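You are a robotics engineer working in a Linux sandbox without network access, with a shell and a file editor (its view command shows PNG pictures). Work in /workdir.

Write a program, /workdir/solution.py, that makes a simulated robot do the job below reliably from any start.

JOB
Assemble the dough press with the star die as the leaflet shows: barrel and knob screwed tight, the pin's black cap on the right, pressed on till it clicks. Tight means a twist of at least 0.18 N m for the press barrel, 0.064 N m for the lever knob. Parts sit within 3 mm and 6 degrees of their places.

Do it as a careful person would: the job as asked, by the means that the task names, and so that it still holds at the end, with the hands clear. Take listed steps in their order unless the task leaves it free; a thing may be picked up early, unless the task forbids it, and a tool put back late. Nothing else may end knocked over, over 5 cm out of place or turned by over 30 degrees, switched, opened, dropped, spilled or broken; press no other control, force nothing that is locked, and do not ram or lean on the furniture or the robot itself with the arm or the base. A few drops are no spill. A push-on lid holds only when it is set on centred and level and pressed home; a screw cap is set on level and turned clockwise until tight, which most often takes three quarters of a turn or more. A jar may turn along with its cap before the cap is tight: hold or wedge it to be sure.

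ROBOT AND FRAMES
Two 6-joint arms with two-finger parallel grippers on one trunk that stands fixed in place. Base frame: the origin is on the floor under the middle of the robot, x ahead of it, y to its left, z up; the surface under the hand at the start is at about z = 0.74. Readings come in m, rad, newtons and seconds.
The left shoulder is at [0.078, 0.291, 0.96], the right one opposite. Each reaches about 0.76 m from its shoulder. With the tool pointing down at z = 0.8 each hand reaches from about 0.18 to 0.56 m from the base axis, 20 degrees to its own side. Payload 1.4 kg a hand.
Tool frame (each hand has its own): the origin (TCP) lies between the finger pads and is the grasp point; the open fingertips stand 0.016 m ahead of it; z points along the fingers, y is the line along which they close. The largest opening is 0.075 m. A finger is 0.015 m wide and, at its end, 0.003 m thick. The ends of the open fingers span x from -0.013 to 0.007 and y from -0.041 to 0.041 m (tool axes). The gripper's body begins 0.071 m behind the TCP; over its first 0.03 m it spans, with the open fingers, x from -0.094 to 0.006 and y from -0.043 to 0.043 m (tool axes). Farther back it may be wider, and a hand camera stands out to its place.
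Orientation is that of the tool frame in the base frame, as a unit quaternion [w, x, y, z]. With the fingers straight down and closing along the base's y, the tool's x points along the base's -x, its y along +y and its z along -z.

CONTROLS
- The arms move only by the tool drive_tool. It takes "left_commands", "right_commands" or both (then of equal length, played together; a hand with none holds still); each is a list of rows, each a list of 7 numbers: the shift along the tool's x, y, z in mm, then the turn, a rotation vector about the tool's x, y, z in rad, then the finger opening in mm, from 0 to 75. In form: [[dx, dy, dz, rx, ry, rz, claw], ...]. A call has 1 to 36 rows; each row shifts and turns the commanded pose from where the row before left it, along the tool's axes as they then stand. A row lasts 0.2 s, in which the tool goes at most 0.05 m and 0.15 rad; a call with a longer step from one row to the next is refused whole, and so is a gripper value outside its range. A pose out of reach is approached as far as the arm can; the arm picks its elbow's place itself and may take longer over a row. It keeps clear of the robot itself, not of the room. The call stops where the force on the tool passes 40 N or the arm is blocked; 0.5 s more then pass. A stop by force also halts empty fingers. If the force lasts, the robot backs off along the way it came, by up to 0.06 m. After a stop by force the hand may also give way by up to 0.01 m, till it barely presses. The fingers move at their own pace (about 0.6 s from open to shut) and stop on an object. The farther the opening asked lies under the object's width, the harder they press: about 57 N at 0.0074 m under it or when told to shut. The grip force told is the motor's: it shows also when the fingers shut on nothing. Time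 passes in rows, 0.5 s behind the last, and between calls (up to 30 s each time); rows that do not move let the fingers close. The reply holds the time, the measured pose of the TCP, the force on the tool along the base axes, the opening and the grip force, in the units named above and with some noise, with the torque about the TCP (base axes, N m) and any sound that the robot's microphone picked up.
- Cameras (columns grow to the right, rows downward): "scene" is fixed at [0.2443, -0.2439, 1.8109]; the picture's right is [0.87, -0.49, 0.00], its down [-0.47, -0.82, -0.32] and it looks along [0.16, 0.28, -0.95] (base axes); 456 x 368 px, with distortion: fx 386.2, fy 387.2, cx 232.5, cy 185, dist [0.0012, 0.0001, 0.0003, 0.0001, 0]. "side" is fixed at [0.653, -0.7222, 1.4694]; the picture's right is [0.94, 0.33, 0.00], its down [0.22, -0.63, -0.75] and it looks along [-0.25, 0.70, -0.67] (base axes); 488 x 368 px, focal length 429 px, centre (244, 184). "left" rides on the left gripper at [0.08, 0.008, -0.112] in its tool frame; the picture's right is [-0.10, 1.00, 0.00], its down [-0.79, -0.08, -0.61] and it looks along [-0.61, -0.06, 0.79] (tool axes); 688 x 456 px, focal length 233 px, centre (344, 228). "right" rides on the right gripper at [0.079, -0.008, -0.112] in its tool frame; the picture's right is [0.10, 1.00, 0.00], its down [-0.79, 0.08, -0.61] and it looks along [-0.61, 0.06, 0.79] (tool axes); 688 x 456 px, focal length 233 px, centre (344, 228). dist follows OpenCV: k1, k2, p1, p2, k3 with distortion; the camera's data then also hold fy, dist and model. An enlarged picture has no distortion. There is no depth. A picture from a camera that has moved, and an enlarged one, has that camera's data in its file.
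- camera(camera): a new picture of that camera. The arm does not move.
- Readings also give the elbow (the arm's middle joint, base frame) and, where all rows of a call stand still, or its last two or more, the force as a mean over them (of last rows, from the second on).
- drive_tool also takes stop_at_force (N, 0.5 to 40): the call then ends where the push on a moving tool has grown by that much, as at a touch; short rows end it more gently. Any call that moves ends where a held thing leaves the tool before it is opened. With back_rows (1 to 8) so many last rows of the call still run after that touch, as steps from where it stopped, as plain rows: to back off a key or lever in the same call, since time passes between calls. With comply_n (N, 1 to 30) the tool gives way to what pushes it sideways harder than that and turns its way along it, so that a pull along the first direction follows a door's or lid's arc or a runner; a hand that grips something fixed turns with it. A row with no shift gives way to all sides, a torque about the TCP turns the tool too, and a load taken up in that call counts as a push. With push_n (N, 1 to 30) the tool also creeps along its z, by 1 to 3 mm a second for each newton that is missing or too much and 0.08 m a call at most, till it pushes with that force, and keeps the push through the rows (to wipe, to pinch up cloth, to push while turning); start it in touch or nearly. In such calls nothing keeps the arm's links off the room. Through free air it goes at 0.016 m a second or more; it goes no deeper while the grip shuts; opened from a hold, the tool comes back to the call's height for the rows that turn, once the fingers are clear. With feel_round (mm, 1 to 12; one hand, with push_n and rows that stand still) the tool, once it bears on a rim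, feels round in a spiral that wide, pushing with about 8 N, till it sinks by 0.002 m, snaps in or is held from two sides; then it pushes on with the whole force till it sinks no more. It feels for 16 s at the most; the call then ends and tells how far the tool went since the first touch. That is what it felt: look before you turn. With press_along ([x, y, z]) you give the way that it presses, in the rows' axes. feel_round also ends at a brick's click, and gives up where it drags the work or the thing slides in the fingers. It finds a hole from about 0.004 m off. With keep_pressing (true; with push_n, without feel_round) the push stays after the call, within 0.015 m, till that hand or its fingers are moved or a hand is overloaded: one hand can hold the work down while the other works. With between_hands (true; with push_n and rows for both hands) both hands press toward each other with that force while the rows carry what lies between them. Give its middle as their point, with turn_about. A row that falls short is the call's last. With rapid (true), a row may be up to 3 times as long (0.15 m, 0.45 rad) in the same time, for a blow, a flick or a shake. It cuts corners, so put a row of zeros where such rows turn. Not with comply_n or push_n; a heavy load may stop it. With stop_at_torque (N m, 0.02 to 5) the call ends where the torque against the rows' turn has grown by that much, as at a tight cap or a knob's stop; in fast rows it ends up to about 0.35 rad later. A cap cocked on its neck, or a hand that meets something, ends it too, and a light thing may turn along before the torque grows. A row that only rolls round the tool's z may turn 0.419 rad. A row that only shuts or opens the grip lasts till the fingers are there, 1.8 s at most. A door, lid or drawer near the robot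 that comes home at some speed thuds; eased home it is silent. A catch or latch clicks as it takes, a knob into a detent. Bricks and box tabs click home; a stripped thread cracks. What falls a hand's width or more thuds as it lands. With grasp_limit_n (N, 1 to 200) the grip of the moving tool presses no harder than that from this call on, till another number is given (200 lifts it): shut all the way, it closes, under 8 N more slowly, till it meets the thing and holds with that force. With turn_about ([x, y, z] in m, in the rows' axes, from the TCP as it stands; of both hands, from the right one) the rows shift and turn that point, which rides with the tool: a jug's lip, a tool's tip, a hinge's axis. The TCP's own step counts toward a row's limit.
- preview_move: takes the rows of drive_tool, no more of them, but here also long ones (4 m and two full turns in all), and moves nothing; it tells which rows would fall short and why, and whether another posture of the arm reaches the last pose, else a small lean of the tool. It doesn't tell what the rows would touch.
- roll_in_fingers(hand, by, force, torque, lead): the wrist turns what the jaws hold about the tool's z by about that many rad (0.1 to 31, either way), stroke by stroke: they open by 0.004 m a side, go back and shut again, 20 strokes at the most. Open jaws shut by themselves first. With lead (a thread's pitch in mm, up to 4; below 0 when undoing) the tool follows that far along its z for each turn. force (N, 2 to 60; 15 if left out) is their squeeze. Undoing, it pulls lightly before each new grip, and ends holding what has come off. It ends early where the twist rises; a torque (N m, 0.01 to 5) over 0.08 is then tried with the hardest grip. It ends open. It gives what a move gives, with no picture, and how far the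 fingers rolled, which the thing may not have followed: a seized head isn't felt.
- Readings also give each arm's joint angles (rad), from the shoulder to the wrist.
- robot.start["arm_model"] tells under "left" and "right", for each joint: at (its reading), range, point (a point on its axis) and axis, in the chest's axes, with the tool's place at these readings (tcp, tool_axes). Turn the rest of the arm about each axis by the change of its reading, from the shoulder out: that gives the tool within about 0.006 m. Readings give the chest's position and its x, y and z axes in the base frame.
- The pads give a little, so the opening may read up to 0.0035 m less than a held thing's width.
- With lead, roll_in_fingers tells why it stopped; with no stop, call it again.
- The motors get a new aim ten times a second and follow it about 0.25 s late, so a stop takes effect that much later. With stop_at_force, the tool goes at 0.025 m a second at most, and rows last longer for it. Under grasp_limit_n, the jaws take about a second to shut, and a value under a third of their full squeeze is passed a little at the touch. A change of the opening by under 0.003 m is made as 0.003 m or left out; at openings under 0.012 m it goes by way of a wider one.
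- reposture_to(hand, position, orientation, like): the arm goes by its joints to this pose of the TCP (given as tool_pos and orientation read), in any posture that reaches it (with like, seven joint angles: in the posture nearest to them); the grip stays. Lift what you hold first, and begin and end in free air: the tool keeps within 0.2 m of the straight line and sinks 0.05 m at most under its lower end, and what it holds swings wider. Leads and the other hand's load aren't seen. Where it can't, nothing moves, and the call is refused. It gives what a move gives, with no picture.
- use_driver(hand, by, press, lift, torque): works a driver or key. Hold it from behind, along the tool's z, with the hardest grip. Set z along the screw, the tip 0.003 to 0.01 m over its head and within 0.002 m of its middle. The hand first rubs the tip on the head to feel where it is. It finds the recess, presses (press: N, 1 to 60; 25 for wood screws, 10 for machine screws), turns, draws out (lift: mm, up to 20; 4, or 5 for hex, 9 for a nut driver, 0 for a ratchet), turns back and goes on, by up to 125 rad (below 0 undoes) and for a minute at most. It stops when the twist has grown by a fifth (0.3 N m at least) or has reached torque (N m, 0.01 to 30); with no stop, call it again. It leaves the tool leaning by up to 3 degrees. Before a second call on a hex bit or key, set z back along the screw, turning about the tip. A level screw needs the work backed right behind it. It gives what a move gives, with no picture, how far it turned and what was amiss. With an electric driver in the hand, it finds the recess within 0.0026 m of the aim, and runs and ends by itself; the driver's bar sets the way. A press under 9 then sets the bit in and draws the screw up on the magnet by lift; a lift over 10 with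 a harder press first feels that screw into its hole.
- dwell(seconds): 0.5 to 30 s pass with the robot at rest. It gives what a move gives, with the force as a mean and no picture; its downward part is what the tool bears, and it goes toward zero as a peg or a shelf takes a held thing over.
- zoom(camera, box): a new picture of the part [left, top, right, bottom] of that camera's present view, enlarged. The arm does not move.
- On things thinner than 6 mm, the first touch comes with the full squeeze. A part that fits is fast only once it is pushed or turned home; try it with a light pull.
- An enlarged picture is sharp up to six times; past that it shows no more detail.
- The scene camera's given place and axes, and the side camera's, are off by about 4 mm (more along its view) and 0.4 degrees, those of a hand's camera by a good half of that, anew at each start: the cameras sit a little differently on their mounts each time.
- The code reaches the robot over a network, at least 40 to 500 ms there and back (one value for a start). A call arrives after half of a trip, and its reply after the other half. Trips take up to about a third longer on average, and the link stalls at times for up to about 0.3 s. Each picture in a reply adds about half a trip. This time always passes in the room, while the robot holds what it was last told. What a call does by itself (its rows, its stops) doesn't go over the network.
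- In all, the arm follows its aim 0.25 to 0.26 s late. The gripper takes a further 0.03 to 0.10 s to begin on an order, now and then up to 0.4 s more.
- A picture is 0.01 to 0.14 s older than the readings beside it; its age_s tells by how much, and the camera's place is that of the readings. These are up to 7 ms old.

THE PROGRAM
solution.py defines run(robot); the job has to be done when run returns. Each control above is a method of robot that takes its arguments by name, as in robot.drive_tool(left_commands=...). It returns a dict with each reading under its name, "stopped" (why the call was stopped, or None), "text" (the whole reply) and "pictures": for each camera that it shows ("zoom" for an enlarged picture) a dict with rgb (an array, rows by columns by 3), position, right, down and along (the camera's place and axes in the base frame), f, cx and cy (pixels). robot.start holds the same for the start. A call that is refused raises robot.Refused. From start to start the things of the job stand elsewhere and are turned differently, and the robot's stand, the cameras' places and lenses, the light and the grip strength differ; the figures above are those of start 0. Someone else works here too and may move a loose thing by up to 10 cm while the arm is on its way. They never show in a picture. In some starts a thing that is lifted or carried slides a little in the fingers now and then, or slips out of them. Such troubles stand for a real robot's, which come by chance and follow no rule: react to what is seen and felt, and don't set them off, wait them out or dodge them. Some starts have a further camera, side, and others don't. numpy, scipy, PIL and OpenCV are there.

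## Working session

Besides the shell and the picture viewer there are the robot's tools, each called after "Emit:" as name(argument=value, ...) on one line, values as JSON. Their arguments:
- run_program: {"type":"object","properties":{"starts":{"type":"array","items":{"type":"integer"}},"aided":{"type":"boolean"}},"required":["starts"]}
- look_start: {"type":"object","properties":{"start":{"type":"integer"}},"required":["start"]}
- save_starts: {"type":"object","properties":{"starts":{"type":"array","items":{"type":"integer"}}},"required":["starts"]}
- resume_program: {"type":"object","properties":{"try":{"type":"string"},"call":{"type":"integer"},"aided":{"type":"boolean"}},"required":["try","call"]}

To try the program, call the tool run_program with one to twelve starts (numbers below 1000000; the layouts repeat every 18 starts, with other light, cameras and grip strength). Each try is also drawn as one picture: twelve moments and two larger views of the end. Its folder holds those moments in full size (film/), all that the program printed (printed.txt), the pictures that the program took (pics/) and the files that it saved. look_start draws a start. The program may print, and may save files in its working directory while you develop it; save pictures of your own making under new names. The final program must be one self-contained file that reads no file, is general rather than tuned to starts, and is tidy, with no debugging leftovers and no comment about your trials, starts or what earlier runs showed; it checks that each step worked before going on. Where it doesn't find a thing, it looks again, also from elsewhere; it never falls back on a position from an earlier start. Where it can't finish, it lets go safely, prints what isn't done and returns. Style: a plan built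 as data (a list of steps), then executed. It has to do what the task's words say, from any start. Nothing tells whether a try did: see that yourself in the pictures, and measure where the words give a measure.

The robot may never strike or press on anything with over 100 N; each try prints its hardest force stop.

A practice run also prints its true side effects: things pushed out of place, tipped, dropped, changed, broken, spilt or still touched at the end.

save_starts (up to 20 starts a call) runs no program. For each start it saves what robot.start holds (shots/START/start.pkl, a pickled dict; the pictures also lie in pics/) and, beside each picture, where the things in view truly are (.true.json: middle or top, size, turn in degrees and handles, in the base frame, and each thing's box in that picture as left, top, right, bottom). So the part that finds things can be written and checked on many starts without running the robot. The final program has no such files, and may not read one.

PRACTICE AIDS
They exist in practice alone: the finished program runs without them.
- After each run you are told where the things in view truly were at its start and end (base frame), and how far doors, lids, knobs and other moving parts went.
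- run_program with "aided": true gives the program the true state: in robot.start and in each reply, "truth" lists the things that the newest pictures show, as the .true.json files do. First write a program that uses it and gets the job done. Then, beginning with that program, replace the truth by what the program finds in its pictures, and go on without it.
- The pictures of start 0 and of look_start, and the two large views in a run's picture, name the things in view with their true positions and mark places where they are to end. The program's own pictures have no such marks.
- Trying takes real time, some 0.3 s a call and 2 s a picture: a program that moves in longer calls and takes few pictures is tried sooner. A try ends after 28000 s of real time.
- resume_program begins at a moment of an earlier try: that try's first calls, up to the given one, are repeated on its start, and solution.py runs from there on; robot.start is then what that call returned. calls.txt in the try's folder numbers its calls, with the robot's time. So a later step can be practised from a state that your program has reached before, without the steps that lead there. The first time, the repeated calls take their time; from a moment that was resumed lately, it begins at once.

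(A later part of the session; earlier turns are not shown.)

Emit:
run_program(starts=[83,84,86,87,89,90,91,92,93,94])

```text
start 83: the program ran to its end; ended at 1220 s after 770 calls; force stops 0; side effects: none; picture: runs/049_start83/film.png
truly, at the start (base frame, m): press stand middle [0.511, 0.023, 0.837], turned -84.0 degrees; catch dish middle [0.385, 0.173, 0.751], turned -62.0 degrees; star die middle [0.34, -0.063, 0.747], turned -60.0 degrees; press piston middle [0.564, -0.326, 0.777], turned 24.0 degrees; press lever middle [0.451, 0.299, 0.756], turned -49.0 degrees; pivot pin middle [0.484, 0.159, 0.78], turned 94.0 degrees; press barrel middle [0.591, -0.108, 0.766], turned 88.0 degrees; pin cap middle [0.418, -0.129, 0.749], turned 172.0 degrees; lever knob middle [0.506, -0.11, 0.757], turned -57.0 degrees; salt dough tub middle [0.408, -0.43, 0.771], turned -78.0 degrees; pin block middle [0.484, 0.159, 0.762], turned -86.0 degrees; brown carton left bottom flap middle [0.373, -0.615, 0.748], turned to 0.0 degrees (shut 90.0, open 0.0); brown carton front bottom flap middle [0.369, -0.645, 0.742], turned to 0.0 degrees (shut 90.0, open 0.0); brown carton left wall middle [0.453, -0.615, 0.748], turned to 2.0 degrees (shut 90.0, open 0.0); play colour box middle [0.533, -0.425, 0.765], turned -97.0 degrees; door lever middle [0.138, 0.472, 1.021], turned to -0.0 degrees (shut 0.0, open 40.0)
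truly, at the end (base frame, m): press stand middle [0.489, 0.048, 0.837], turned -100.0 degrees; catch dish middle [0.483, 0.049, 0.771], turned -49.0 degrees; star die middle [0.482, 0.049, 0.825], turned -39.0 degrees; press piston middle [0.482, 0.05, 0.87], turned 71.0 degrees; press lever middle [0.495, 0.047, 0.924], turned -100.0 degrees; pivot pin middle [0.566, 0.036, 0.919], turned 170.0 degrees; press barrel middle [0.482, 0.049, 0.85], turned -51.0 degrees; pin cap middle [0.561, 0.004, 0.919], turned 170.0 degrees; lever knob middle [0.427, 0.059, 0.947], turned 37.0 degrees; door lever middle [0.138, 0.472, 1.021], turned to -0.0 degrees (shut 0.0, open 40.0); salt dough tub middle [0.408, -0.43, 0.771], turned -78.0 degrees; noodle die middle [0.378, -0.2, 0.747], turned 90.0 degrees; door middle [-0.15, 0.472, 0.999], turned to 0.0 degrees (shut 0.0, open 100.0); pin block middle [0.486, 0.159, 0.762], turned -86.0 degrees; play colour box middle [0.533, -0.425, 0.765], turned -97.0 degrees; brown carton left bottom flap middle [0.373, -0.615, 0.748], turned to 0.0 degrees (shut 90.0, open 0.0)
truly, parts that move: brown carton left bottom flap turns from 90 (shut) to 0 (open) degrees: 0 at the start, 0 to 0 on the way, 0 at the end; brown carton front bottom flap turns from 90 (shut) to 0 (open) degrees: 0 at the start, 0 to 0 on the way, 0 at the end; brown carton left wall turns from 90 (shut) to 0 (open) degrees: 2 at the start, 2 to 2 on the way, 2 at the end; door lever turns from 0 (shut) to 40 (open) degrees: -0 at the start, -0 to -0 on the way, -0 at the end; door turns from 0 (shut) to 100 (open) degrees: 0 at the start, 0 to 0 on the way, 0 at the end; brown carton left top flap turns from 90 (shut) to 0 (open) degrees: 0 at the start, 0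 to 0 on the way, 0 at the end
done: find the stand
trouble with 'measure the hands against the stand': the stand is not where it was
done: measure the hands against the stand
done: find the parts
done: set the stand where both hands reach it
done: slide the dish under the shelf
done: lay the star die on the neck
done: set the barrel on the neck
done: screw the barrel tight
done: put the piston in the barrel
done: lay the lever in the slot
trouble with 'push the pin in from the left': no way to hold the post
done: push the pin in from the left
done: press the cap on from the right till it clicks
done: set the knob on the stud
done: screw the knob tight
done: centre the lever
done: push the pin's head home
done: see that the dish is still at its stop
done: take the hands clear

start 84: the program ran to its end; ended at 1333 s after 757 calls; force stops 0; side effects: none; picture: runs/049_start84/film.png
truly, at the start (base frame, m): press stand middle [0.402, 0.056, 0.837], turned 81.0 degrees; catch dish middle [0.452, 0.224, 0.751], turned 60.0 degrees; star die middle [0.393, -0.147, 0.747], turned 114.0 degrees; press piston middle [0.56, -0.06, 0.777], turned -54.0 degrees; press lever middle [0.52, 0.347, 0.756], turned 129.0 degrees; pivot pin middle [0.574, 0.111, 0.78], turned 109.0 degrees; press barrel middle [0.582, 0.019, 0.766], turned -91.0 degrees; pin cap middle [0.526, -0.195, 0.749], turned -148.0 degrees; lever knob middle [0.435, -0.072, 0.757], turned -63.0 degrees; salt dough tub middle [0.358, -0.38, 0.771], turned -78.0 degrees; brown carton left bottom flap middle [0.323, -0.565, 0.748], turned to 0.0 degrees (shut 90.0, open 0.0); brown carton front bottom flap middle [0.319, -0.595, 0.742], turned to 0.0 degrees (shut 90.0,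 open 0.0); brown carton left wall middle [0.403, -0.565, 0.748], turned to 2.0 degrees (shut 90.0, open 0.0); play colour box middle [0.483, -0.375, 0.765], turned -97.0 degrees; brown carton middle [0.403, -0.595, 0.742], turned -90.0 degrees; brown carton left top flap middle [0.483, -0.565, 0.748], turned to 0.0 degrees (shut 90.0, open 0.0)
truly, at the end (base frame, m): press stand middle [0.427, 0.04, 0.837], turned -107.0 degrees; catch dish middle [0.421, 0.041, 0.771], turned 47.0 degrees; star die middle [0.419, 0.043, 0.825], turned 139.0 degrees; press piston middle [0.419, 0.044, 0.87], turned -44.0 degrees; press lever middle [0.431, 0.039, 0.924], turned -108.0 degrees; pivot pin middle [0.501, 0.019, 0.919], turned 162.0 degrees; press barrel middle [0.42, 0.043, 0.85], turned 48.0 degrees; pin cap middle [0.491, -0.011, 0.919], turned 162.0 degrees; lever knob middle [0.364, 0.06, 0.947], turned -7.0 degrees; door lever middle [0.089, 0.522, 1.021], turned to -0.0 degrees (shut 0.0, open 40.0); salt dough tub middle [0.358, -0.38, 0.771], turned -78.0 degrees; noodle die middle [0.328, -0.15, 0.747], turned 90.0 degrees; play colour box middle [0.483, -0.375, 0.765], turned -97.0 degrees; brown carton left bottom flap middle [0.323, -0.565, 0.748], turned to 0.0 degrees (shut 90.0, open 0.0); brown carton front bottom flap middle [0.319, -0.595, 0.742], turned to 0.0 degrees (shut 90.0, open 0.0); brown carton left wall middle [0.403, -0.565, 0.748], turned to 2.0 degrees (shut 90.0, open 0.0)
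truly, parts that move: brown carton left bottom flap turns from 90 (shut) to 0 (open) degrees: 0 at the start, 0 to 0 on the way, 0 at the end; brown carton front bottom flap turns from 90 (shut) to 0 (open) degrees: 0 at the start, 0 to 0 on the way, 0 at the end; brown carton left wall turns from 90 (shut) to 0 (open) degrees: 2 at the start, 2 to 2 on the way, 2 at the end; brown carton left top flap turns from 90 (shut) to 0 (open) degrees: 0 at the start, 0 to 0 on the way, 0 at the end; door lever turns from 0 (shut) to 40 (open) degrees: -0 at the start, -0 to -0 on the way, -0 at the end
done: find the stand
done: measure the hands against the stand
done: find the parts
trouble with 'set the stand where both hands reach it': the left arm was stopped: stopped in row 5 (left hand): the held thing left the tool; the commanded pose is now the measured one
done: set the stand where both hands reach it
done: slide the dish under the shelf
done: lay the star die on the neck
trouble with 'set the barrel on the neck': the stand is not where it was
done: set the barrel on the neck
done: screw the barrel tight
done: put the piston in the barrel
done: lay the lever in the slot
done: push the pin in from the left
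done: press the cap on from the right till it clicks
done: set the knob on the stud
done: screw the knob tight
done: centre the lever
done: push the pin's head home
done: see that the dish is still at its stop
done: take the hands clear

start 86: the program ran to its end; ended at 1323 s after 830 calls; force stops 0; side effects: none; picture: runs/049_start86/film.png
truly, at the start (base frame, m): 
truly, at the end (base frame, m): press stand middle [0.475, 0.06, 0.837], turned -105.0 degrees; catch dish middle [0.469, 0.061, 0.771], turned 100.0 degrees; star die middle [0.468, 0.062, 0.825], turned 43.0 degrees; press piston middle [0.469, 0.062, 0.87], turned 99.0 degrees; press lever middle [0.481, 0.058, 0.924], turned -105.0 degrees; pivot pin middle [0.551, 0.042, 0.919], turned 166.0 degrees; press barrel middle [0.468, 0.062, 0.85], turned -129.0 degrees; pin cap middle [0.543, 0.011, 0.919], turned -15.0 degrees; lever knob middle [0.413, 0.077, 0.947], turned 124.0 degrees; door lever middle [0.089, 0.572, 1.021], turned to -0.0 degrees (shut 0.0, open 40.0); salt dough tub middle [0.358, -0.33, 0.771], turned -78.0 degrees; pin block middle [0.432, 0.258, 0.762], turned -110.0 degrees; brown carton left bottom flap middle [0.323, -0.515, 0.748], turned to 0.0 degrees (shut 90.0, open 0.0); brown carton front bottom flap middle [0.319, -0.545, 0.742], turned to 0.0 degrees (shut 90.0, open 0.0); play colour box middle [0.483, -0.325, 0.765], turned -97.0 degrees; brown carton left wall middle [0.403, -0.515, 0.748], turned to 2.0 degrees (shut 90.0, open 0.0)
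truly, parts that move: brown carton left wall turns from 90 (shut) to 0 (open) degrees: 2 at the start, 2 to 2 on the way, 2 at the end; brown carton left top flap turns from 90 (shut) to 0 (open) degrees: 0 at the start, 0 to 0 on the way, 0 at the end; brown carton front top flap turns from 90 (shut) to 0 (open) degrees: 0 at the start, 0 to 0 on the way, 0 at the end; brown carton left bottom flap turns from 90 (shut) to 0 (open) degrees: 0 at the start, 0 to 0 on the way, 0 at the end; brown carton front bottom flap turns from 90 (shut) to 0 (open) degrees: 0 at the start, 0 to 0 on the way, 0 at the end; door lever turns from 0 (shut) to 40 (open) degrees: -0 at the start, -0 to -0 on the way, -0 at the end
done: find the stand
done: measure the hands against the stand
done: find the parts
trouble with 'set the stand where both hands reach it': the stand is not where it was
trouble with 'set the stand where both hands reach it': the stand is not where it was
done: set the stand where both hands reach it
done: slide the dish under the shelf
done: lay the star die on the neck
done: set the barrel on the neck
done: screw the barrel tight
done: put the piston in the barrel
done: lay the lever in the slot
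done: push the pin in from the left
done: press the cap on from the right till it clicks
done: set the knob on the stud
done: screw the knob tight
done: centre the lever
done: push the pin's head home
done: see that the dish is still at its stop
done: take the hands clear

start 87: the program ran to its end; ended at 1124 s after 703 calls; force stops 0; side effects: none; picture: runs/049_start87/film.png
truly, at the start (base frame, m): press stand middle [0.505, 0.033, 0.837], turned -96.0 degrees; catch dish middle [0.274, 0.172, 0.751], turned -170.0 degrees; star die middle [0.327, 0.019, 0.747], turned 74.0 degrees; press piston middle [0.362, -0.107, 0.777], turned 90.0 degrees; press lever middle [0.387, 0.285, 0.756], turned 81.0 degrees; pivot pin middle [0.576, 0.145, 0.78], turned 97.0 degrees; press barrel middle [0.545, -0.099, 0.766], turned 151.0 degrees; pin cap middle [0.456, -0.221, 0.749], turned 176.0 degrees; lever knob middle [0.421, -0.076, 0.757], turned -6.0 degrees; noodle die middle [0.328, -0.2, 0.747], turned 90.0 degrees; pin block middle [0.576, 0.145, 0.762], turned -83.0 degrees; door lever middle [0.089, 0.472, 1.021], turned to -0.0 degrees (shut 0.0, open 40.0); salt dough tub middle [0.358, -0.43, 0.771], turned -78.0 degrees; play colour box middle [0.483, -0.425, 0.765], turned -97.0 degrees
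truly, at the end (base frame, m): press stand middle [0.485, 0.048, 0.837], turned -107.0 degrees; catch dish middle [0.479, 0.049, 0.771], turned -133.0 degrees; star die middle [0.478, 0.051, 0.825], turned 101.0 degrees; press piston middle [0.478, 0.051, 0.87], turned 116.0 degrees; press lever middle [0.491, 0.046, 0.924], turned -107.0 degrees; pivot pin middle [0.56, 0.028, 0.919], turned 163.0 degrees; press barrel middle [0.478, 0.05, 0.85], turned -136.0 degrees; pin cap middle [0.551, -0.003, 0.919], turned 163.0 degrees; lever knob middle [0.424, 0.066, 0.947], turned 66.0 degrees; door lever middle [0.089, 0.472, 1.021], turned to -0.0 degrees (shut 0.0, open 40.0); salt dough tub middle [0.358, -0.43, 0.771], turned -78.0 degrees; noodle die middle [0.328, -0.2, 0.747], turned 90.0 degrees; play colour box middle [0.483, -0.425, 0.765], turned -97.0 degrees; brown carton left bottom flap middle [0.323, -0.615, 0.748], turned to 0.0 degrees (shut 90.0, open 0.0); brown carton front bottom flap middle [0.319, -0.645, 0.742], turned to 0.0 degrees (shut 90.0, open 0.0); brown carton left wall middle [0.403, -0.615, 0.748], turned to 2.0 degrees (shut 90.0, open 0.0)
truly, parts that move: door lever turns from 0 (shut) to 40 (open) degrees: -0 at the start, -0 to -0 on the way, -0 at the end; door turns from 0 (shut) to 100 (open) degrees: 0 at the start, 0 to 0 on the way, 0 at the end; brown carton left bottom flap turns from 90 (shut) to 0 (open) degrees: 0 at the start, 0 to 0 on the way, 0 at the end; brown carton front bottom flap turns from 90 (shut) to 0 (open) degrees: 0 at the start, 0 to 0 on the way, 0 at the end; brown carton left wall turns from 90 (shut) to 0 (open) degrees: 2 at the start, 2 to 2 on the way, 2 at the end; brown carton left top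 flap turns from 90 (shut) to 0 (open) degrees: 0 at the start, 0 to 0 on the way, 0 at the end
done: find the stand
done: measure the hands against the stand
done: find the parts
done: set the stand where both hands reach it
done: slide the dish under the shelf
done: lay the star die on the neck
done: set the barrel on the neck
done: screw the barrel tight
done: put the piston in the barrel
done: lay the lever in the slot
done: push the pin in from the left
done: press the cap on from the right till it clicks
done: set the knob on the stud
done: screw the knob tight
done: centre the lever
done: push the pin's head home
done: see that the dish is still at its stop
done: take the hands clear

start 89: the program ran to its end; ended at 1264 s after 763 calls; force stops 0; side effects: none; picture: runs/049_start89/film.png
truly, at the start (base frame, m): press stand middle [0.463, 0.119, 0.837], turned -83.0 degrees; catch dish middle [0.481, 0.355, 0.751], turned -21.0 degrees; star die middle [0.319, 0.006, 0.747], turned -142.0 degrees; press piston middle [0.488, -0.187, 0.777], turned -177.0 degrees; press lever middle [0.619, 0.291, 0.756], turned 15.0 degrees; pivot pin middle [0.509, 0.276, 0.78], turned 78.0 degrees; press barrel middle [0.522, -0.066, 0.766], turned 14.0 degrees; pin cap middle [0.447, -0.033, 0.749], turned -180.0 degrees; lever knob middle [0.389, -0.044, 0.757], turned 174.0 degrees; noodle die middle [0.328, -0.1, 0.747], turned 90.0 degrees; pin block middle [0.509, 0.276, 0.762], turned -102.0 degrees; salt dough tub middle [0.358, -0.33, 0.771], turned -78.0 degrees; play colour box middle [0.483, -0.325, 0.765], turned -97.0 degrees
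truly, at the end (base frame, m): press stand middle [0.46, 0.092, 0.837], turned -105.0 degrees; catch dish middle [0.454, 0.094, 0.771], turned -28.0 degrees; star die middle [0.453, 0.094, 0.825], turned -114.0 degrees; press piston middle [0.453, 0.094, 0.87], turned -149.0 degrees; press lever middle [0.466, 0.09, 0.924], turned -105.0 degrees; pivot pin middle [0.535, 0.073, 0.919], turned 165.0 degrees; press barrel middle [0.453, 0.094, 0.85], turned 130.0 degrees; pin cap middle [0.527, 0.041, 0.919], turned -15.0 degrees; lever knob middle [0.399, 0.109, 0.947], turned -114.0 degrees; salt dough tub middle [0.358, -0.33, 0.771], turned -78.0 degrees; door lever middle [0.089, 0.572, 1.021], turned to -0.0 degrees (shut 0.0, open 40.0); brown carton left bottom flap middle [0.323, -0.515, 0.748], turned to 0.0 degrees (shut 90.0, open 0.0); brown carton front bottom flap middle [0.319, -0.545, 0.742], turned to 0.0 degrees (shut 90.0, open 0.0); play colour box middle [0.483, -0.325, 0.765], turned -97.0 degrees; brown carton left wall middle [0.403, -0.515, 0.748], turned to 2.0 degrees (shut 90.0, open 0.0); noodle die middle [0.328, -0.1, 0.747], turned 90.0 degrees
truly, parts that move: door lever turns from 0 (shut) to 40 (open) degrees: -0 at the start, -0 to -0 on the way, -0 at the end; brown carton left bottom flap turns from 90 (shut) to 0 (open) degrees: 0 at the start, 0 to 0 on the way, 0 at the end; brown carton front bottom flap turns from 90 (shut) to 0 (open) degrees: 0 at the start, 0 to 0 on the way, 0 at the end; brown carton left wall turns from 90 (shut) to 0 (open) degrees: 2 at the start, 2 to 2 on the way, 2 at the end; brown carton left top flap turns from 90 (shut) to 0 (open) degrees: 0 at the start, 0 to 0 on the way, 0 at the end
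done: find the stand
done: measure the hands against the stand
done: find the parts
done: set the stand where both hands reach it
done: slide the dish under the shelf
done: lay the star die on the neck
done: set the barrel on the neck
done: screw the barrel tight
done: put the piston in the barrel
done: lay the lever in the slot
trouble with 'push the pin in from the left': the left arm was stopped: stopped in row 13 (left hand): the held thing left the tool; the commanded pose is now the measured one
done: push the pin in from the left
done: press the cap on from the right till it clicks
done: set the knob on the stud
done: screw the knob tight
done: centre the lever
done: push the pin's head home
done: see that the dish is still at its stop
done: take the hands clear

start 90: the program ran to its end; ended at 1090 s after 669 calls; force stops 0; side effects: none; picture: runs/049_start90/film.png
truly, at the start (base frame, m): press stand middle [0.488, 0.072, 0.837], turned -90.0 degrees; catch dish middle [0.634, 0.193, 0.751], turned 121.0 degrees; star die middle [0.325, -0.003, 0.747], turned 147.0 degrees; press piston middle [0.591, -0.231, 0.777], turned -70.0 degrees; press lever middle [0.308, 0.255, 0.756], turned 178.0 degrees; pivot pin middle [0.418, 0.215, 0.78], turned 63.0 degrees; press barrel middle [0.585, -0.085, 0.766], turned 24.0 degrees; pin cap middle [0.438, -0.214, 0.749], turned -80.0 degrees; lever knob middle [0.456, -0.069, 0.757], turned 126.0 degrees; noodle die middle [0.328, -0.15, 0.747], turned 90.0 degrees; pin block middle [0.418, 0.215, 0.762], turned -117.0 degrees; salt dough tub middle [0.358, -0.38, 0.771], turned -78.0 degrees; play colour box middle [0.483, -0.375, 0.765], turned -97.0 degrees
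truly, at the end (base frame, m): press stand middle [0.47, 0.067, 0.837], turned -109.0 degrees; catch dish middle [0.463, 0.069, 0.771], turned 122.0 degrees; star die middle [0.463, 0.069, 0.825], turned -172.0 degrees; press piston middle [0.462, 0.07, 0.87], turned -46.0 degrees; press lever middle [0.474, 0.066, 0.924], turned -109.0 degrees; pivot pin middle [0.544, 0.044, 0.919], turned 161.0 degrees; press barrel middle [0.463, 0.07, 0.85], turned 171.0 degrees; pin cap middle [0.533, 0.013, 0.919], turned -19.0 degrees; lever knob middle [0.408, 0.089, 0.947], turned -165.0 degrees; salt dough tub middle [0.358, -0.38, 0.771], turned -78.0 degrees; pin block middle [0.418, 0.215, 0.762], turned -117.0 degrees; noodle die middle [0.328, -0.15, 0.747], turned 90.0 degrees; play colour box middle [0.483, -0.375, 0.765], turned -97.0 degrees; brown carton left bottom flap middle [0.323, -0.565, 0.748], turned to 0.0 degrees (shut 90.0, open 0.0); brown carton front bottom flap middle [0.319, -0.595, 0.742], turned to 0.0 degrees (shut 90.0, open 0.0); brown carton left wall middle [0.403, -0.565, 0.748], turned to 2.0 degrees (shut 90.0, open 0.0)
truly, parts that move: brown carton left bottom flap turns from 90 (shut) to 0 (open) degrees: 0 at the start, 0 to 0 on the way, 0 at the end; brown carton front bottom flap turns from 90 (shut) to 0 (open) degrees: 0 at the start, 0 to 0 on the way, 0 at the end; brown carton left wall turns from 90 (shut) to 0 (open) degrees: 2 at the start, 2 to 2 on the way, 2 at the end; brown carton left top flap turns from 90 (shut) to 0 (open) degrees: 0 at the start, 0 to 0 on the way, 0 at the end; brown carton front top flap turns from 90 (shut) to 0 (open) degrees: 0 at the start, 0 to 0 on the way, 0 at the end
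done: find the stand
done: measure the hands against the stand
done: find the parts
done: set the stand where both hands reach it
done: slide the dish under the shelf
done: lay the star die on the neck
done: set the barrel on the neck
done: screw the barrel tight
done: put the piston in the barrel
done: lay the lever in the slot
done: push the pin in from the left
done: press the cap on from the right till it clicks
done: set the knob on the stud
done: screw the knob tight
done: centre the lever
done: push the pin's head home
done: see that the dish is still at its stop
done: take the hands clear

start 91: the program ran to its end; ended at 1079 s after 685 calls; force stops 0; side effects: none; picture: runs/049_start91/film.png
truly, at the start (base frame, m): press stand middle [0.475, 0.033, 0.837], turned 99.0 degrees; catch dish middle [0.369, 0.203, 0.751], turned -66.0 degrees; star die middle [0.374, -0.11, 0.747], turned -88.0 degrees; press piston middle [0.279, -0.129, 0.777], turned -38.0 degrees; press lever middle [0.538, 0.266, 0.756], turned 66.0 degrees; pivot pin middle [0.526, 0.178, 0.78], turned 108.0 degrees; press barrel middle [0.596, -0.103, 0.766], turned -134.0 degrees; pin cap middle [0.547, -0.211, 0.749], turned 101.0 degrees; lever knob middle [0.437, -0.109, 0.757], turned -138.0 degrees; noodle die middle [0.328, -0.2, 0.747], turned 90.0 degrees; pin block middle [0.526, 0.178, 0.762], turned -72.0 degrees; salt dough tub middle [0.358, -0.43, 0.771], turned -78.0 degrees; door lever middle [0.089, 0.472, 1.021], turned to -0.0 degrees (shut 0.0, open 40.0); play colour box middle [0.483, -0.425, 0.765], turned -97.0 degrees
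truly, at the end (base frame, m): press stand middle [0.457, 0.031, 0.837], turned -106.0 degrees; catch dish middle [0.452, 0.032, 0.771], turned -54.0 degrees; star die middle [0.451, 0.033, 0.825], turned -72.0 degrees; press piston middle [0.45, 0.033, 0.87], turned -12.0 degrees; press lever middle [0.463, 0.03, 0.924], turned -106.0 degrees; pivot pin middle [0.532, 0.011, 0.919], turned 164.0 degrees; press barrel middle [0.45, 0.033, 0.85], turned 141.0 degrees; pin cap middle [0.524, -0.02, 0.919], turned 164.0 degrees; lever knob middle [0.395, 0.049, 0.947], turned -65.0 degrees; door lever middle [0.089, 0.472, 1.021], turned to -0.0 degrees (shut 0.0, open 40.0); salt dough tub middle [0.358, -0.43, 0.771], turned -78.0 degrees; noodle die middle [0.328, -0.2, 0.747], turned 90.0 degrees; play colour box middle [0.483, -0.425, 0.765], turned -97.0 degrees; brown carton left bottom flap middle [0.323, -0.615, 0.748], turned to 0.0 degrees (shut 90.0, open 0.0); pin block middle [0.524, 0.178, 0.762], turned -72.0 degrees; brown carton front bottom flap middle [0.319, -0.645, 0.742], turned to 0.0 degrees (shut 90.0, open 0.0)
truly, parts that move: door lever turns from 0 (shut) to 40 (open) degrees: -0 at the start, -0 to -0 on the way, -0 at the end; door turns from 0 (shut) to 100 (open) degrees: 0 at the start, 0 to 0 on the way, 0 at the end; brown carton left bottom flap turns from 90 (shut) to 0 (open) degrees: 0 at the start, 0 to 0 on the way, 0 at the end; brown carton front bottom flap turns from 90 (shut) to 0 (open) degrees: 0 at the start, 0 to 0 on the way, 0 at the end; brown carton left wall turns from 90 (shut) to 0 (open) degrees: 2 at the start, 2 to 2 on the way, 2 at the end; brown carton left top flap turns from 90 (shut) to 0 (open)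 degrees: 0 at the start, 0 to 0 on the way, 0 at the end
done: find the stand
done: measure the hands against the stand
done: find the parts
done: set the stand where both hands reach it
done: slide the dish under the shelf
done: lay the star die on the neck
done: set the barrel on the neck
done: screw the barrel tight
done: put the piston in the barrel
done: lay the lever in the slot
done: push the pin in from the left
done: press the cap on from the right till it clicks
done: set the knob on the stud
done: screw the knob tight
done: centre the lever
done: push the pin's head home
done: see that the dish is still at its stop
done: take the hands clear

start 92: the program ran to its end; ended at 1425 s after 799 calls; force stops 0; side effects: none; picture: runs/049_start92/film.png
truly, at the start (base frame, m): press stand middle [0.55, -0.004, 0.837], turned -80.0 degrees; catch dish middle [0.351, 0.069, 0.751], turned 118.0 degrees; star die middle [0.347, -0.071, 0.747], turned -156.0 degrees; press piston middle [0.545, -0.242, 0.777], turned 45.0 degrees; press lever middle [0.465, 0.244, 0.756], turned 18.0 degrees; pivot pin middle [0.601, 0.148, 0.78], turned 118.0 degrees; press barrel middle [0.647, -0.137, 0.766], turned -109.0 degrees; pin cap middle [0.512, -0.161, 0.749], turned 43.0 degrees; lever knob middle [0.427, -0.135, 0.757], turned 18.0 degrees; salt dough tub middle [0.408, -0.43, 0.771], turned -78.0 degrees; brown carton left bottom flap middle [0.373, -0.615, 0.748], turned to 0.0 degrees (shut 90.0, open 0.0); brown carton front bottom flap middle [0.369, -0.645, 0.742], turned to 0.0 degrees (shut 90.0, open 0.0); brown carton left wall middle [0.453, -0.615, 0.748], turned to 2.0 degrees (shut 90.0, open 0.0); play colour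 box middle [0.533, -0.425, 0.765], turned -97.0 degrees; door lever middle [0.138, 0.472, 1.021], turned to -0.0 degrees (shut 0.0, open 40.0); pin block middle [0.601, 0.148, 0.762], turned -62.0 degrees
truly, at the end (base frame, m): press stand middle [0.506, 0.033, 0.837], turned -109.0 degrees; catch dish middle [0.501, 0.036, 0.771], turned 122.0 degrees; star die middle [0.499, 0.035, 0.825], turned -131.0 degrees; press piston middle [0.5, 0.036, 0.87], turned 83.0 degrees; press lever middle [0.51, 0.032, 0.924], turned -110.0 degrees; pivot pin middle [0.58, 0.009, 0.919], turned 161.0 degrees; press barrel middle [0.499, 0.035, 0.85], turned 154.0 degrees; pin cap middle [0.569, -0.021, 0.919], turned -19.0 degrees; lever knob middle [0.445, 0.055, 0.947], turned 88.0 degrees; door lever middle [0.138, 0.472, 1.021], turned to -0.0 degrees (shut 0.0, open 40.0); salt dough tub middle [0.408, -0.43, 0.771], turned -78.0 degrees; noodle die middle [0.378, -0.2, 0.747], turned 90.0 degrees; door middle [-0.15, 0.472, 0.999], turned to 0.0 degrees (shut 0.0, open 100.0); play colour box middle [0.533, -0.425, 0.765], turned -97.0 degrees; brown carton left bottom flap middle [0.373, -0.615, 0.748], turned to 0.0 degrees (shut 90.0, open 0.0); brown carton front bottom flap middle [0.369, -0.645, 0.742], turned to 0.0 degrees (shut 90.0, open 0.0)
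truly, parts that move: brown carton left bottom flap turns from 90 (shut) to 0 (open) degrees: 0 at the start, 0 to 0 on the way, 0 at the end; brown carton front bottom flap turns from 90 (shut) to 0 (open) degrees: 0 at the start, 0 to 0 on the way, 0 at the end; brown carton left wall turns from 90 (shut) to 0 (open) degrees: 2 at the start, 2 to 2 on the way, 2 at the end; door lever turns from 0 (shut) to 40 (open) degrees: -0 at the start, -0 to -0 on the way, -0 at the end; door turns from 0 (shut) to 100 (open) degrees: 0 at the start, 0 to 0 on the way, 0 at the end; brown carton left top flap turns from 90 (shut) to 0 (open) degrees: 0 at the start, 0 to 0 on the way, 0 at the end
done: find the stand
done: measure the hands against the stand
done: find the parts
done: set the stand where both hands reach it
done: slide the dish under the shelf
done: lay the star die on the neck
trouble with 'set the barrel on the neck': the left arm was stopped: stopped in row 6 (left hand): the held thing left the tool; the commanded pose is now the measured one
done: set the barrel on the neck
done: screw the barrel tight
done: put the piston in the barrel
done: lay the lever in the slot
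done: push the pin in from the left
trouble with 'press the cap on from the right till it clicks': the cap is not where it was
done: press the cap on from the right till it clicks
done: set the knob on the stud
done: screw the knob tight
done: centre the lever
done: push the pin's head home
done: see that the dish is still at its stop
done: take the hands clear

start 93: the program ran to its end; ended at 1529 s after 819 calls; force stops 0; side effects: none; picture: runs/049_start93/film.png
truly, at the start (base frame, m): press stand middle [0.518, 0.049, 0.837], turned 86.0 degrees; catch dish middle [0.299, 0.258, 0.751], turned -52.0 degrees; star die middle [0.318, 0.065, 0.747], turned 30.0 degrees; press piston middle [0.567, -0.22, 0.777], turned -67.0 degrees; press lever middle [0.495, 0.332, 0.756], turned 63.0 degrees; pivot pin middle [0.374, 0.16, 0.78], turned 116.0 degrees; press barrel middle [0.509, -0.116, 0.766], turned 118.0 degrees; pin cap middle [0.389, -0.137, 0.749], turned 30.0 degrees; lever knob middle [0.369, -0.064, 0.757], turned -17.0 degrees; salt dough tub middle [0.358, -0.38, 0.771], turned -78.0 degrees; brown carton left bottom flap middle [0.323, -0.565, 0.748], turned to 0.0 degrees (shut 90.0, open 0.0); pin block middle [0.374, 0.16, 0.762], turned -64.0 degrees; brown carton front bottom flap middle [0.319, -0.595, 0.742], turned to 0.0 degrees (shut 90.0, open 0.0); brown carton left wall middle [0.403, -0.565, 0.748], turned to 2.0 degrees (shut 90.0, open 0.0); play colour box middle [0.483, -0.375, 0.765], turned -97.0 degrees; brown carton middle [0.403, -0.595, 0.742], turned -90.0 degrees
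truly, at the end (base frame, m): press stand middle [0.474, 0.024, 0.837], turned -101.0 degrees; catch dish middle [0.468, 0.026, 0.771], turned 2.0 degrees; star die middle [0.466, 0.025, 0.825], turned 63.0 degrees; press piston middle [0.466, 0.026, 0.87], turned -51.0 degrees; press lever middle [0.478, 0.023, 0.924], turned -100.0 degrees; pivot pin middle [0.55, 0.012, 0.919], turned 169.0 degrees; press barrel middle [0.466, 0.025, 0.85], turned -127.0 degrees; pin cap middle [0.544, -0.02, 0.919], turned -11.0 degrees; lever knob middle [0.409, 0.035, 0.947], turned 49.0 degrees; door lever middle [0.088, 0.522, 1.021], turned to -0.0 degrees (shut 0.0, open 40.0); salt dough tub middle [0.358, -0.38, 0.771], turned -78.0 degrees; pin block middle [0.374, 0.16, 0.762], turned -64.0 degrees; noodle die middle [0.328, -0.15, 0.747], turned 90.0 degrees; play colour box middle [0.483, -0.375, 0.765], turned -97.0 degrees; brown carton left bottom flap middle [0.323, -0.565, 0.748], turned to 0.0 degrees (shut 90.0, open 0.0); brown carton front bottom flap middle [0.319, -0.595, 0.742], turned to 0.0 degrees (shut 90.0, open 0.0)
truly, parts that move: brown carton left bottom flap turns from 90 (shut) to 0 (open) degrees: 0 at the start, 0 to 0 on the way, 0 at the end; brown carton front bottom flap turns from 90 (shut) to 0 (open) degrees: 0 at the start, 0 to 0 on the way, 0 at the end; brown carton left wall turns from 90 (shut) to 0 (open) degrees: 2 at the start, 2 to 2 on the way, 2 at the end; door lever turns from 0 (shut) to 40 (open) degrees: -0 at the start, -0 to -0 on the way, -0 at the end; brown carton left top flap turns from 90 (shut) to 0 (open) degrees: 0 at the start, 0 to 0 on the way, 0 at the end
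done: find the stand
done: measure the hands against the stand
done: find the parts
done: set the stand where both hands reach it
done: slide the dish under the shelf
done: lay the star die on the neck
done: set the barrel on the neck
done: screw the barrel tight
done: put the piston in the barrel
done: lay the lever in the slot
trouble with 'push the pin in from the left': the pin does not go through
done: lay the lever in the slot
done: push the pin in from the left
done: press the cap on from the right till it clicks
done: set the knob on the stud
done: screw the knob tight
done: centre the lever
done: push the pin's head home
done: see that the dish is still at its stop
done: take the hands clear

start 94: the program ran to its end; ended at 1679 s after 894 calls; force stops 0; side effects: none; picture: runs/049_start94/film.png
truly, at the start (base frame, m): 
truly, at the end (base frame, m): press stand middle [0.478, 0.022, 0.837], turned -104.0 degrees; catch dish middle [0.472, 0.023, 0.771], turned 51.0 degrees; star die middle [0.471, 0.024, 0.825], turned 144.0 degrees; press piston middle [0.471, 0.025, 0.87], turned 122.0 degrees; press lever middle [0.484, 0.021, 0.924], turned -103.0 degrees; pivot pin middle [0.554, 0.006, 0.919], turned 168.0 degrees; press barrel middle [0.471, 0.024, 0.85], turned 112.0 degrees; pin cap middle [0.547, -0.025, 0.919], turned 167.0 degrees; lever knob middle [0.416, 0.038, 0.947], turned 106.0 degrees; salt dough tub middle [0.408, -0.33, 0.771], turned -78.0 degrees; brown carton left bottom flap middle [0.373, -0.515, 0.748], turned to 0.0 degrees (shut 90.0, open 0.0); pin block middle [0.477, 0.248, 0.762], turned -125.0 degrees; brown carton front bottom flap middle [0.369, -0.545, 0.742], turned to 0.0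 degrees (shut 90.0, open 0.0); noodle die middle [0.378, -0.1, 0.747], turned 90.0 degrees; brown carton left wall middle [0.453, -0.515, 0.748], turned to 2.0 degrees (shut 90.0, open 0.0); play colour box middle [0.533, -0.325, 0.765], turned -97.0 degrees
truly, parts that move: brown carton left top flap turns from 90 (shut) to 0 (open) degrees: 0 at the start, 0 to 0 on the way, 0 at the end; brown carton left wall turns from 90 (shut) to 0 (open) degrees: 2 at the start, 2 to 2 on the way, 2 at the end; brown carton left bottom flap turns from 90 (shut) to 0 (open) degrees: 0 at the start, 0 to 0 on the way, 0 at the end; brown carton front bottom flap turns from 90 (shut) to 0 (open) degrees: 0 at the start, 0 to 0 on the way, 0 at the end
done: find the stand
done: measure the hands against the stand
done: find the parts
done: set the stand where both hands reach it
done: slide the dish under the shelf
done: lay the star die on the neck
done: set the barrel on the neck
done: screw the barrel tight
trouble with 'put the piston in the barrel': the stand is not where it was
done: put the piston in the barrel
trouble with 'lay the lever in the slot': the left arm was stopped: stopped in row 5 (left hand): the held thing left the tool; the commanded pose is now the measured one
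trouble with 'lay the lever in the slot': the lever is not seen in the fingers
done: lay the lever in the slot
done: push the pin in from the left
done: press the cap on from the right till it clicks
done: set the knob on the stud
done: screw the knob tight
done: centre the lever
done: push the pin's head home
done: see that the dish is still at its stop
done: take the hands clear
```

```bash
cd /workdir; cat tools/endchk.py; python3 tools/endchk.py <<EOF
83 489 48 -100  483 49 771  482 49 825  482 50 870  495 47 924  566 36 919  482 49 850  561 4 919  427 59 947
84 427 40 -107  421 41 771  419 43 825  419 44 870  431 39 924  501 19 919  420 43 850  491 -11 919  364 60 947
86 475 60 -105  469 61 771  468 62 825  469 62 870  481 58 924  551 42 919  468 62 850  543 11 919  413 77 947
87 485 48 -107  479 49 771  478 51 825  478 51 870  491 46 924  560 28 919  478 50 850  551 -3 919  424 66 947
89 460 92 -105  454 94 771  453 94 825  453 94 870  466 90 924  535 73 919  453 94 850  527 41 919  399 109 947
90 470 67 -109  463 69 771  463 69 825  462 70 870  474 66 924  544 44 919  463 70 850  533 13 919  408 89 947
91 457 31 -106  452 32 771  451 33 825  450 33 870  463 30 924  532 11 919  450 33 850  524 -20 919  395 49 947
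92 506 33 -109  501 36 771  499 35 825  500 36 870  510 32 924  580 9 919  499 35 850  569 -21 919  445 55 947
93 474 24 -101  468 26 771  466 25 825  466 26 870  478 23 924  550 12 919  466 25 850  544 -20 919  409 35 947
94 478 22 -104  472 23 771  471 24 825  471 25 870  484 21 924  554 6 919  471 24 850  547 -25 919  416 38 947
EOF
cmp solution.py solution_048_plain.py && echo same; ls runs/049_start83
```

```text
import sys,numpy as np
W={'dish':(0,-7,31),'die':(0,-7.8,85.5),'piston':(0,-7.8,130),'lever':(0,5.8,184),'pin':(-1,77.8,179.5),'barrel':(0,-7.8,109.5),'cap':(29.5,77.8,179.5),'knob':(0,-64,207)}
for line in sys.stdin:
    w=line.split()
    if not w: continue
    v=list(map(float,w[1:])); x,y,a=v[:3]; a=np.radians(a); c,s=np.cos(a),np.sin(a); out=[]
    for (n,t),p in zip(W.items(),np.reshape(v[3:],(-1,3))):
        dx,dy=p[0]-x,p[1]-y; q=np.array([c*dx+s*dy,c*dy-s*dx,p[2]-740]); out.append(f'{n} {np.linalg.norm(q-t):.1f}')
    print(w[0],*out,sep=' | ')
83 | dish 0.9 | die 0.9 | piston 0.9 | lever 0.3 | pin 0.8 | barrel 0.9 | cap 1.6 | knob 1.0
84 | dish 1.3 | die 1.0 | piston 1.8 | lever 1.7 | pin 1.2 | barrel 1.0 | cap 1.8 | knob 2.2
86 | dish 1.1 | die 0.7 | piston 1.5 | lever 0.6 | pin 1.4 | barrel 0.7 | cap 0.8 | knob 0.5
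87 | dish 1.3 | die 1.0 | piston 0.9 | lever 0.5 | pin 1.9 | barrel 0.7 | cap 0.5 | knob 0.7
89 | dish 0.8 | die 0.7 | piston 0.5 | lever 0.6 | pin 0.7 | barrel 0.7 | cap 2.5 | knob 0.9
90 | dish 0.5 | die 0.8 | piston 0.8 | lever 1.7 | pin 1.5 | barrel 0.8 | cap 1.3 | knob 1.9
91 | dish 2.0 | die 1.6 | piston 0.5 | lever 0.7 | pin 0.7 | barrel 0.7 | cap 1.3 | knob 0.6
92 | dish 1.8 | die 0.8 | piston 1.5 | lever 1.7 | pin 0.6 | barrel 0.8 | cap 1.3 | knob 1.3
93 | dish 1.1 | die 0.8 | piston 0.6 | lever 1.7 | pin 2.0 | barrel 0.8 | cap 0.9 | knob 2.5
94 | dish 1.1 | die 0.8 | piston 1.2 | lever 0.5 | pin 1.9 | barrel 0.8 | cap 0.9 | knob 0.5
same
calls.txt
film
film.png
pics
printed.txt
solution.py
```

View /workdir/runs/049_start93/film.png

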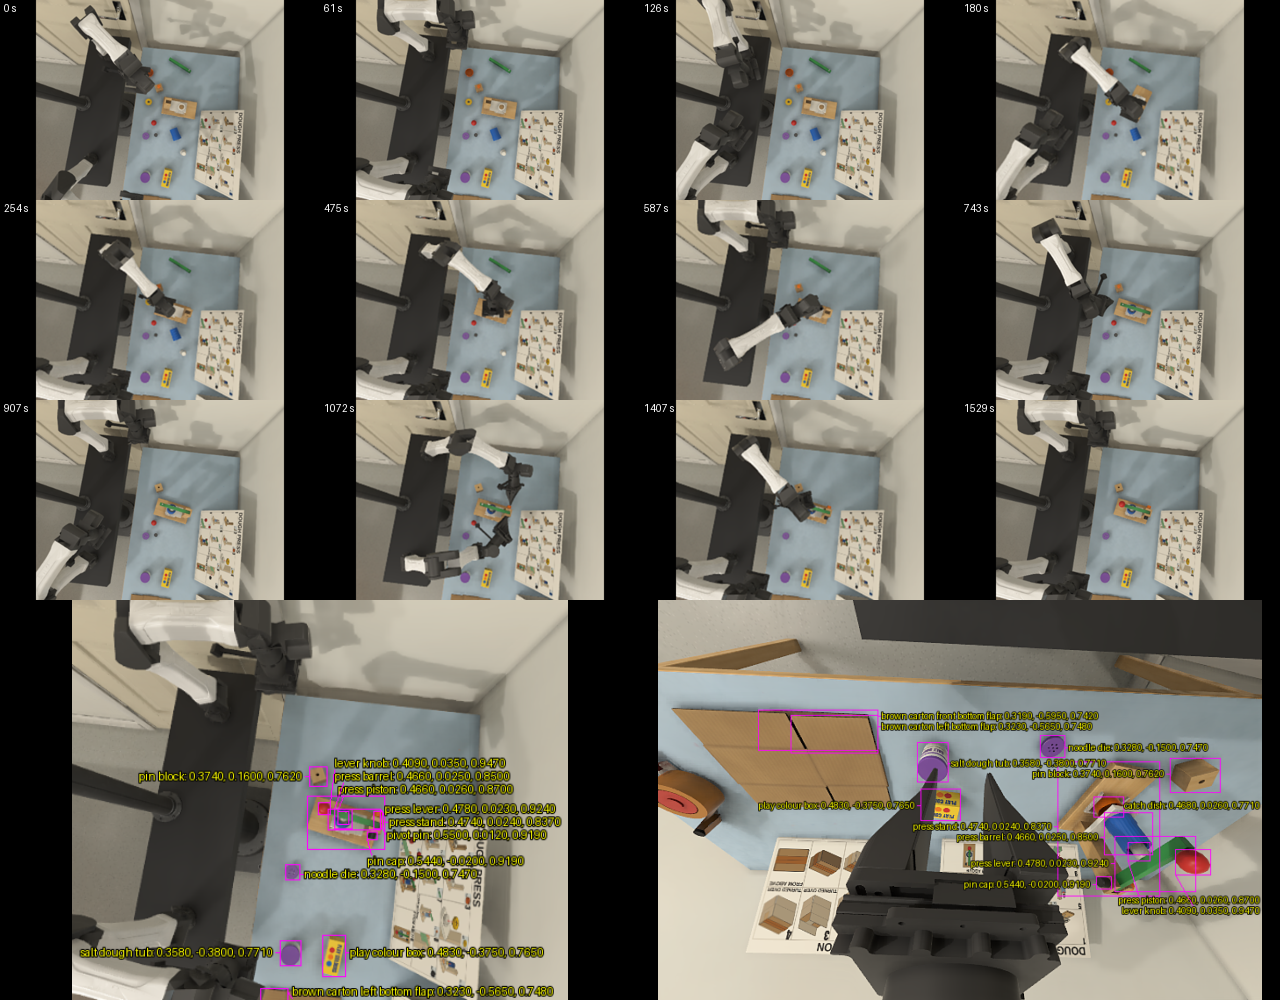

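```bash
cd /workdir; head -c 1500 runs/049_start83/calls.txt; echo; for s in 83 84 86 87 89 90 91 92 93 94; do echo "== $s: snap $(grep -c snap runs/049_start$s/calls.txt) thud $(grep -c thud runs/049_start$s/calls.txt) crack $(grep -c crack runs/049_start$s/calls.txt) torque $(grep -ci 'torque' runs/049_start$s/calls.txt)"; done; tail -5 runs/049_start83/printed.txt
```

```text
1 0.8 s reposture_to
2 4.2 s drive_tool
3 5.1 s reposture_to
4 8.4 s drive_tool
5 8.5 s camera
6 8.9 s zoom
7 9.6 s zoom
8 10.0 s zoom
9 10.5 s zoom
10 10.8 s zoom
11 11.1 s zoom
12 11.5 s zoom
13 12.0 s zoom
14 12.5 s zoom
15 13.0 s zoom
16 13.3 s zoom
17 13.6 s zoom
18 17.0 s drive_tool
19 17.2 s zoom
20 17.7 s zoom
21 20.3 s drive_tool
22 21.5 s drive_tool
23 24.6 s drive_tool
24 24.8 s camera
25 25.4 s zoom
26 26.5 s zoom
27 30.6 s drive_tool
28 30.7 s zoom
29 34.2 s drive_tool
30 34.4 s zoom
31 39.0 s drive_tool
32 39.1 s zoom
33 43.7 s drive_tool
34 43.9 s zoom
35 47.6 s drive_tool
36 51.5 s drive_tool
37 51.7 s zoom
38 54.6 s drive_tool
39 54.8 s zoom
40 59.5 s drive_tool
41 59.6 s zoom
42 63.8 s drive_tool
43 63.9 s camera
44 64.4 s zoom
45 68.0 s drive_tool
46 68.2 s zoom
47 71.4 s drive_tool
48 71.5 s zoom
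49 74.8 s drive_tool
50 74.9 s zoom
51 78.9 s drive_tool
52 79.1 s zoom
53 82.8 s drive_tool
54 85.5 s drive_tool
55 85.6 s zoom
56 90.6 s drive_tool
57 90.8 s zoom
58 95.0 s drive_tool
59 95.1 s camera
60 95.5 s zoom
61 96.0 s camera
62 103.1 s drive_tool
63 103.2 s camera
64 105.1 s drive_tool
65 107.0 s drive_tool
66 108.4 s drive_tool
67 109.9 s drive_tool
68 111.4 s drive_tool
69 111.5 s camera
70 113.3 s drive_tool
71 119.6 s drive_tool
72 120.9 s drive_tool
73 121.9 s drive_tool
74 123.8 s drive_tool
75 124.0 s camera
76 124.4 s camera
77 124.6 s camera
78 127.7 s drive_tool
79 127.9 s zoom
80 129.6 s drive_tool
81 131.3 s drive_tool
82 133.2 s drive_tool
8
== 83: snap 0 thud 0 crack 0 torque 0
== 84: snap 0 thud 0 crack 0 torque 0
== 86: snap 0 thud 0 crack 0 torque 0
== 87: snap 0 thud 0 crack 0 torque 0
== 89: snap 0 thud 0 crack 0 torque 0
== 90: snap 0 thud 0 crack 0 torque 0
== 91: snap 0 thud 0 crack 0 torque 0
== 92: snap 0 thud 0 crack 0 torque 0
== 93: snap 0 thud 0 crack 0 torque 0
== 94: snap 0 thud 0 crack 0 torque 0
done: screw the knob tight
done: centre the lever
done: push the pin's head home
done: see that the dish is still at its stop
done: take the hands clear
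```

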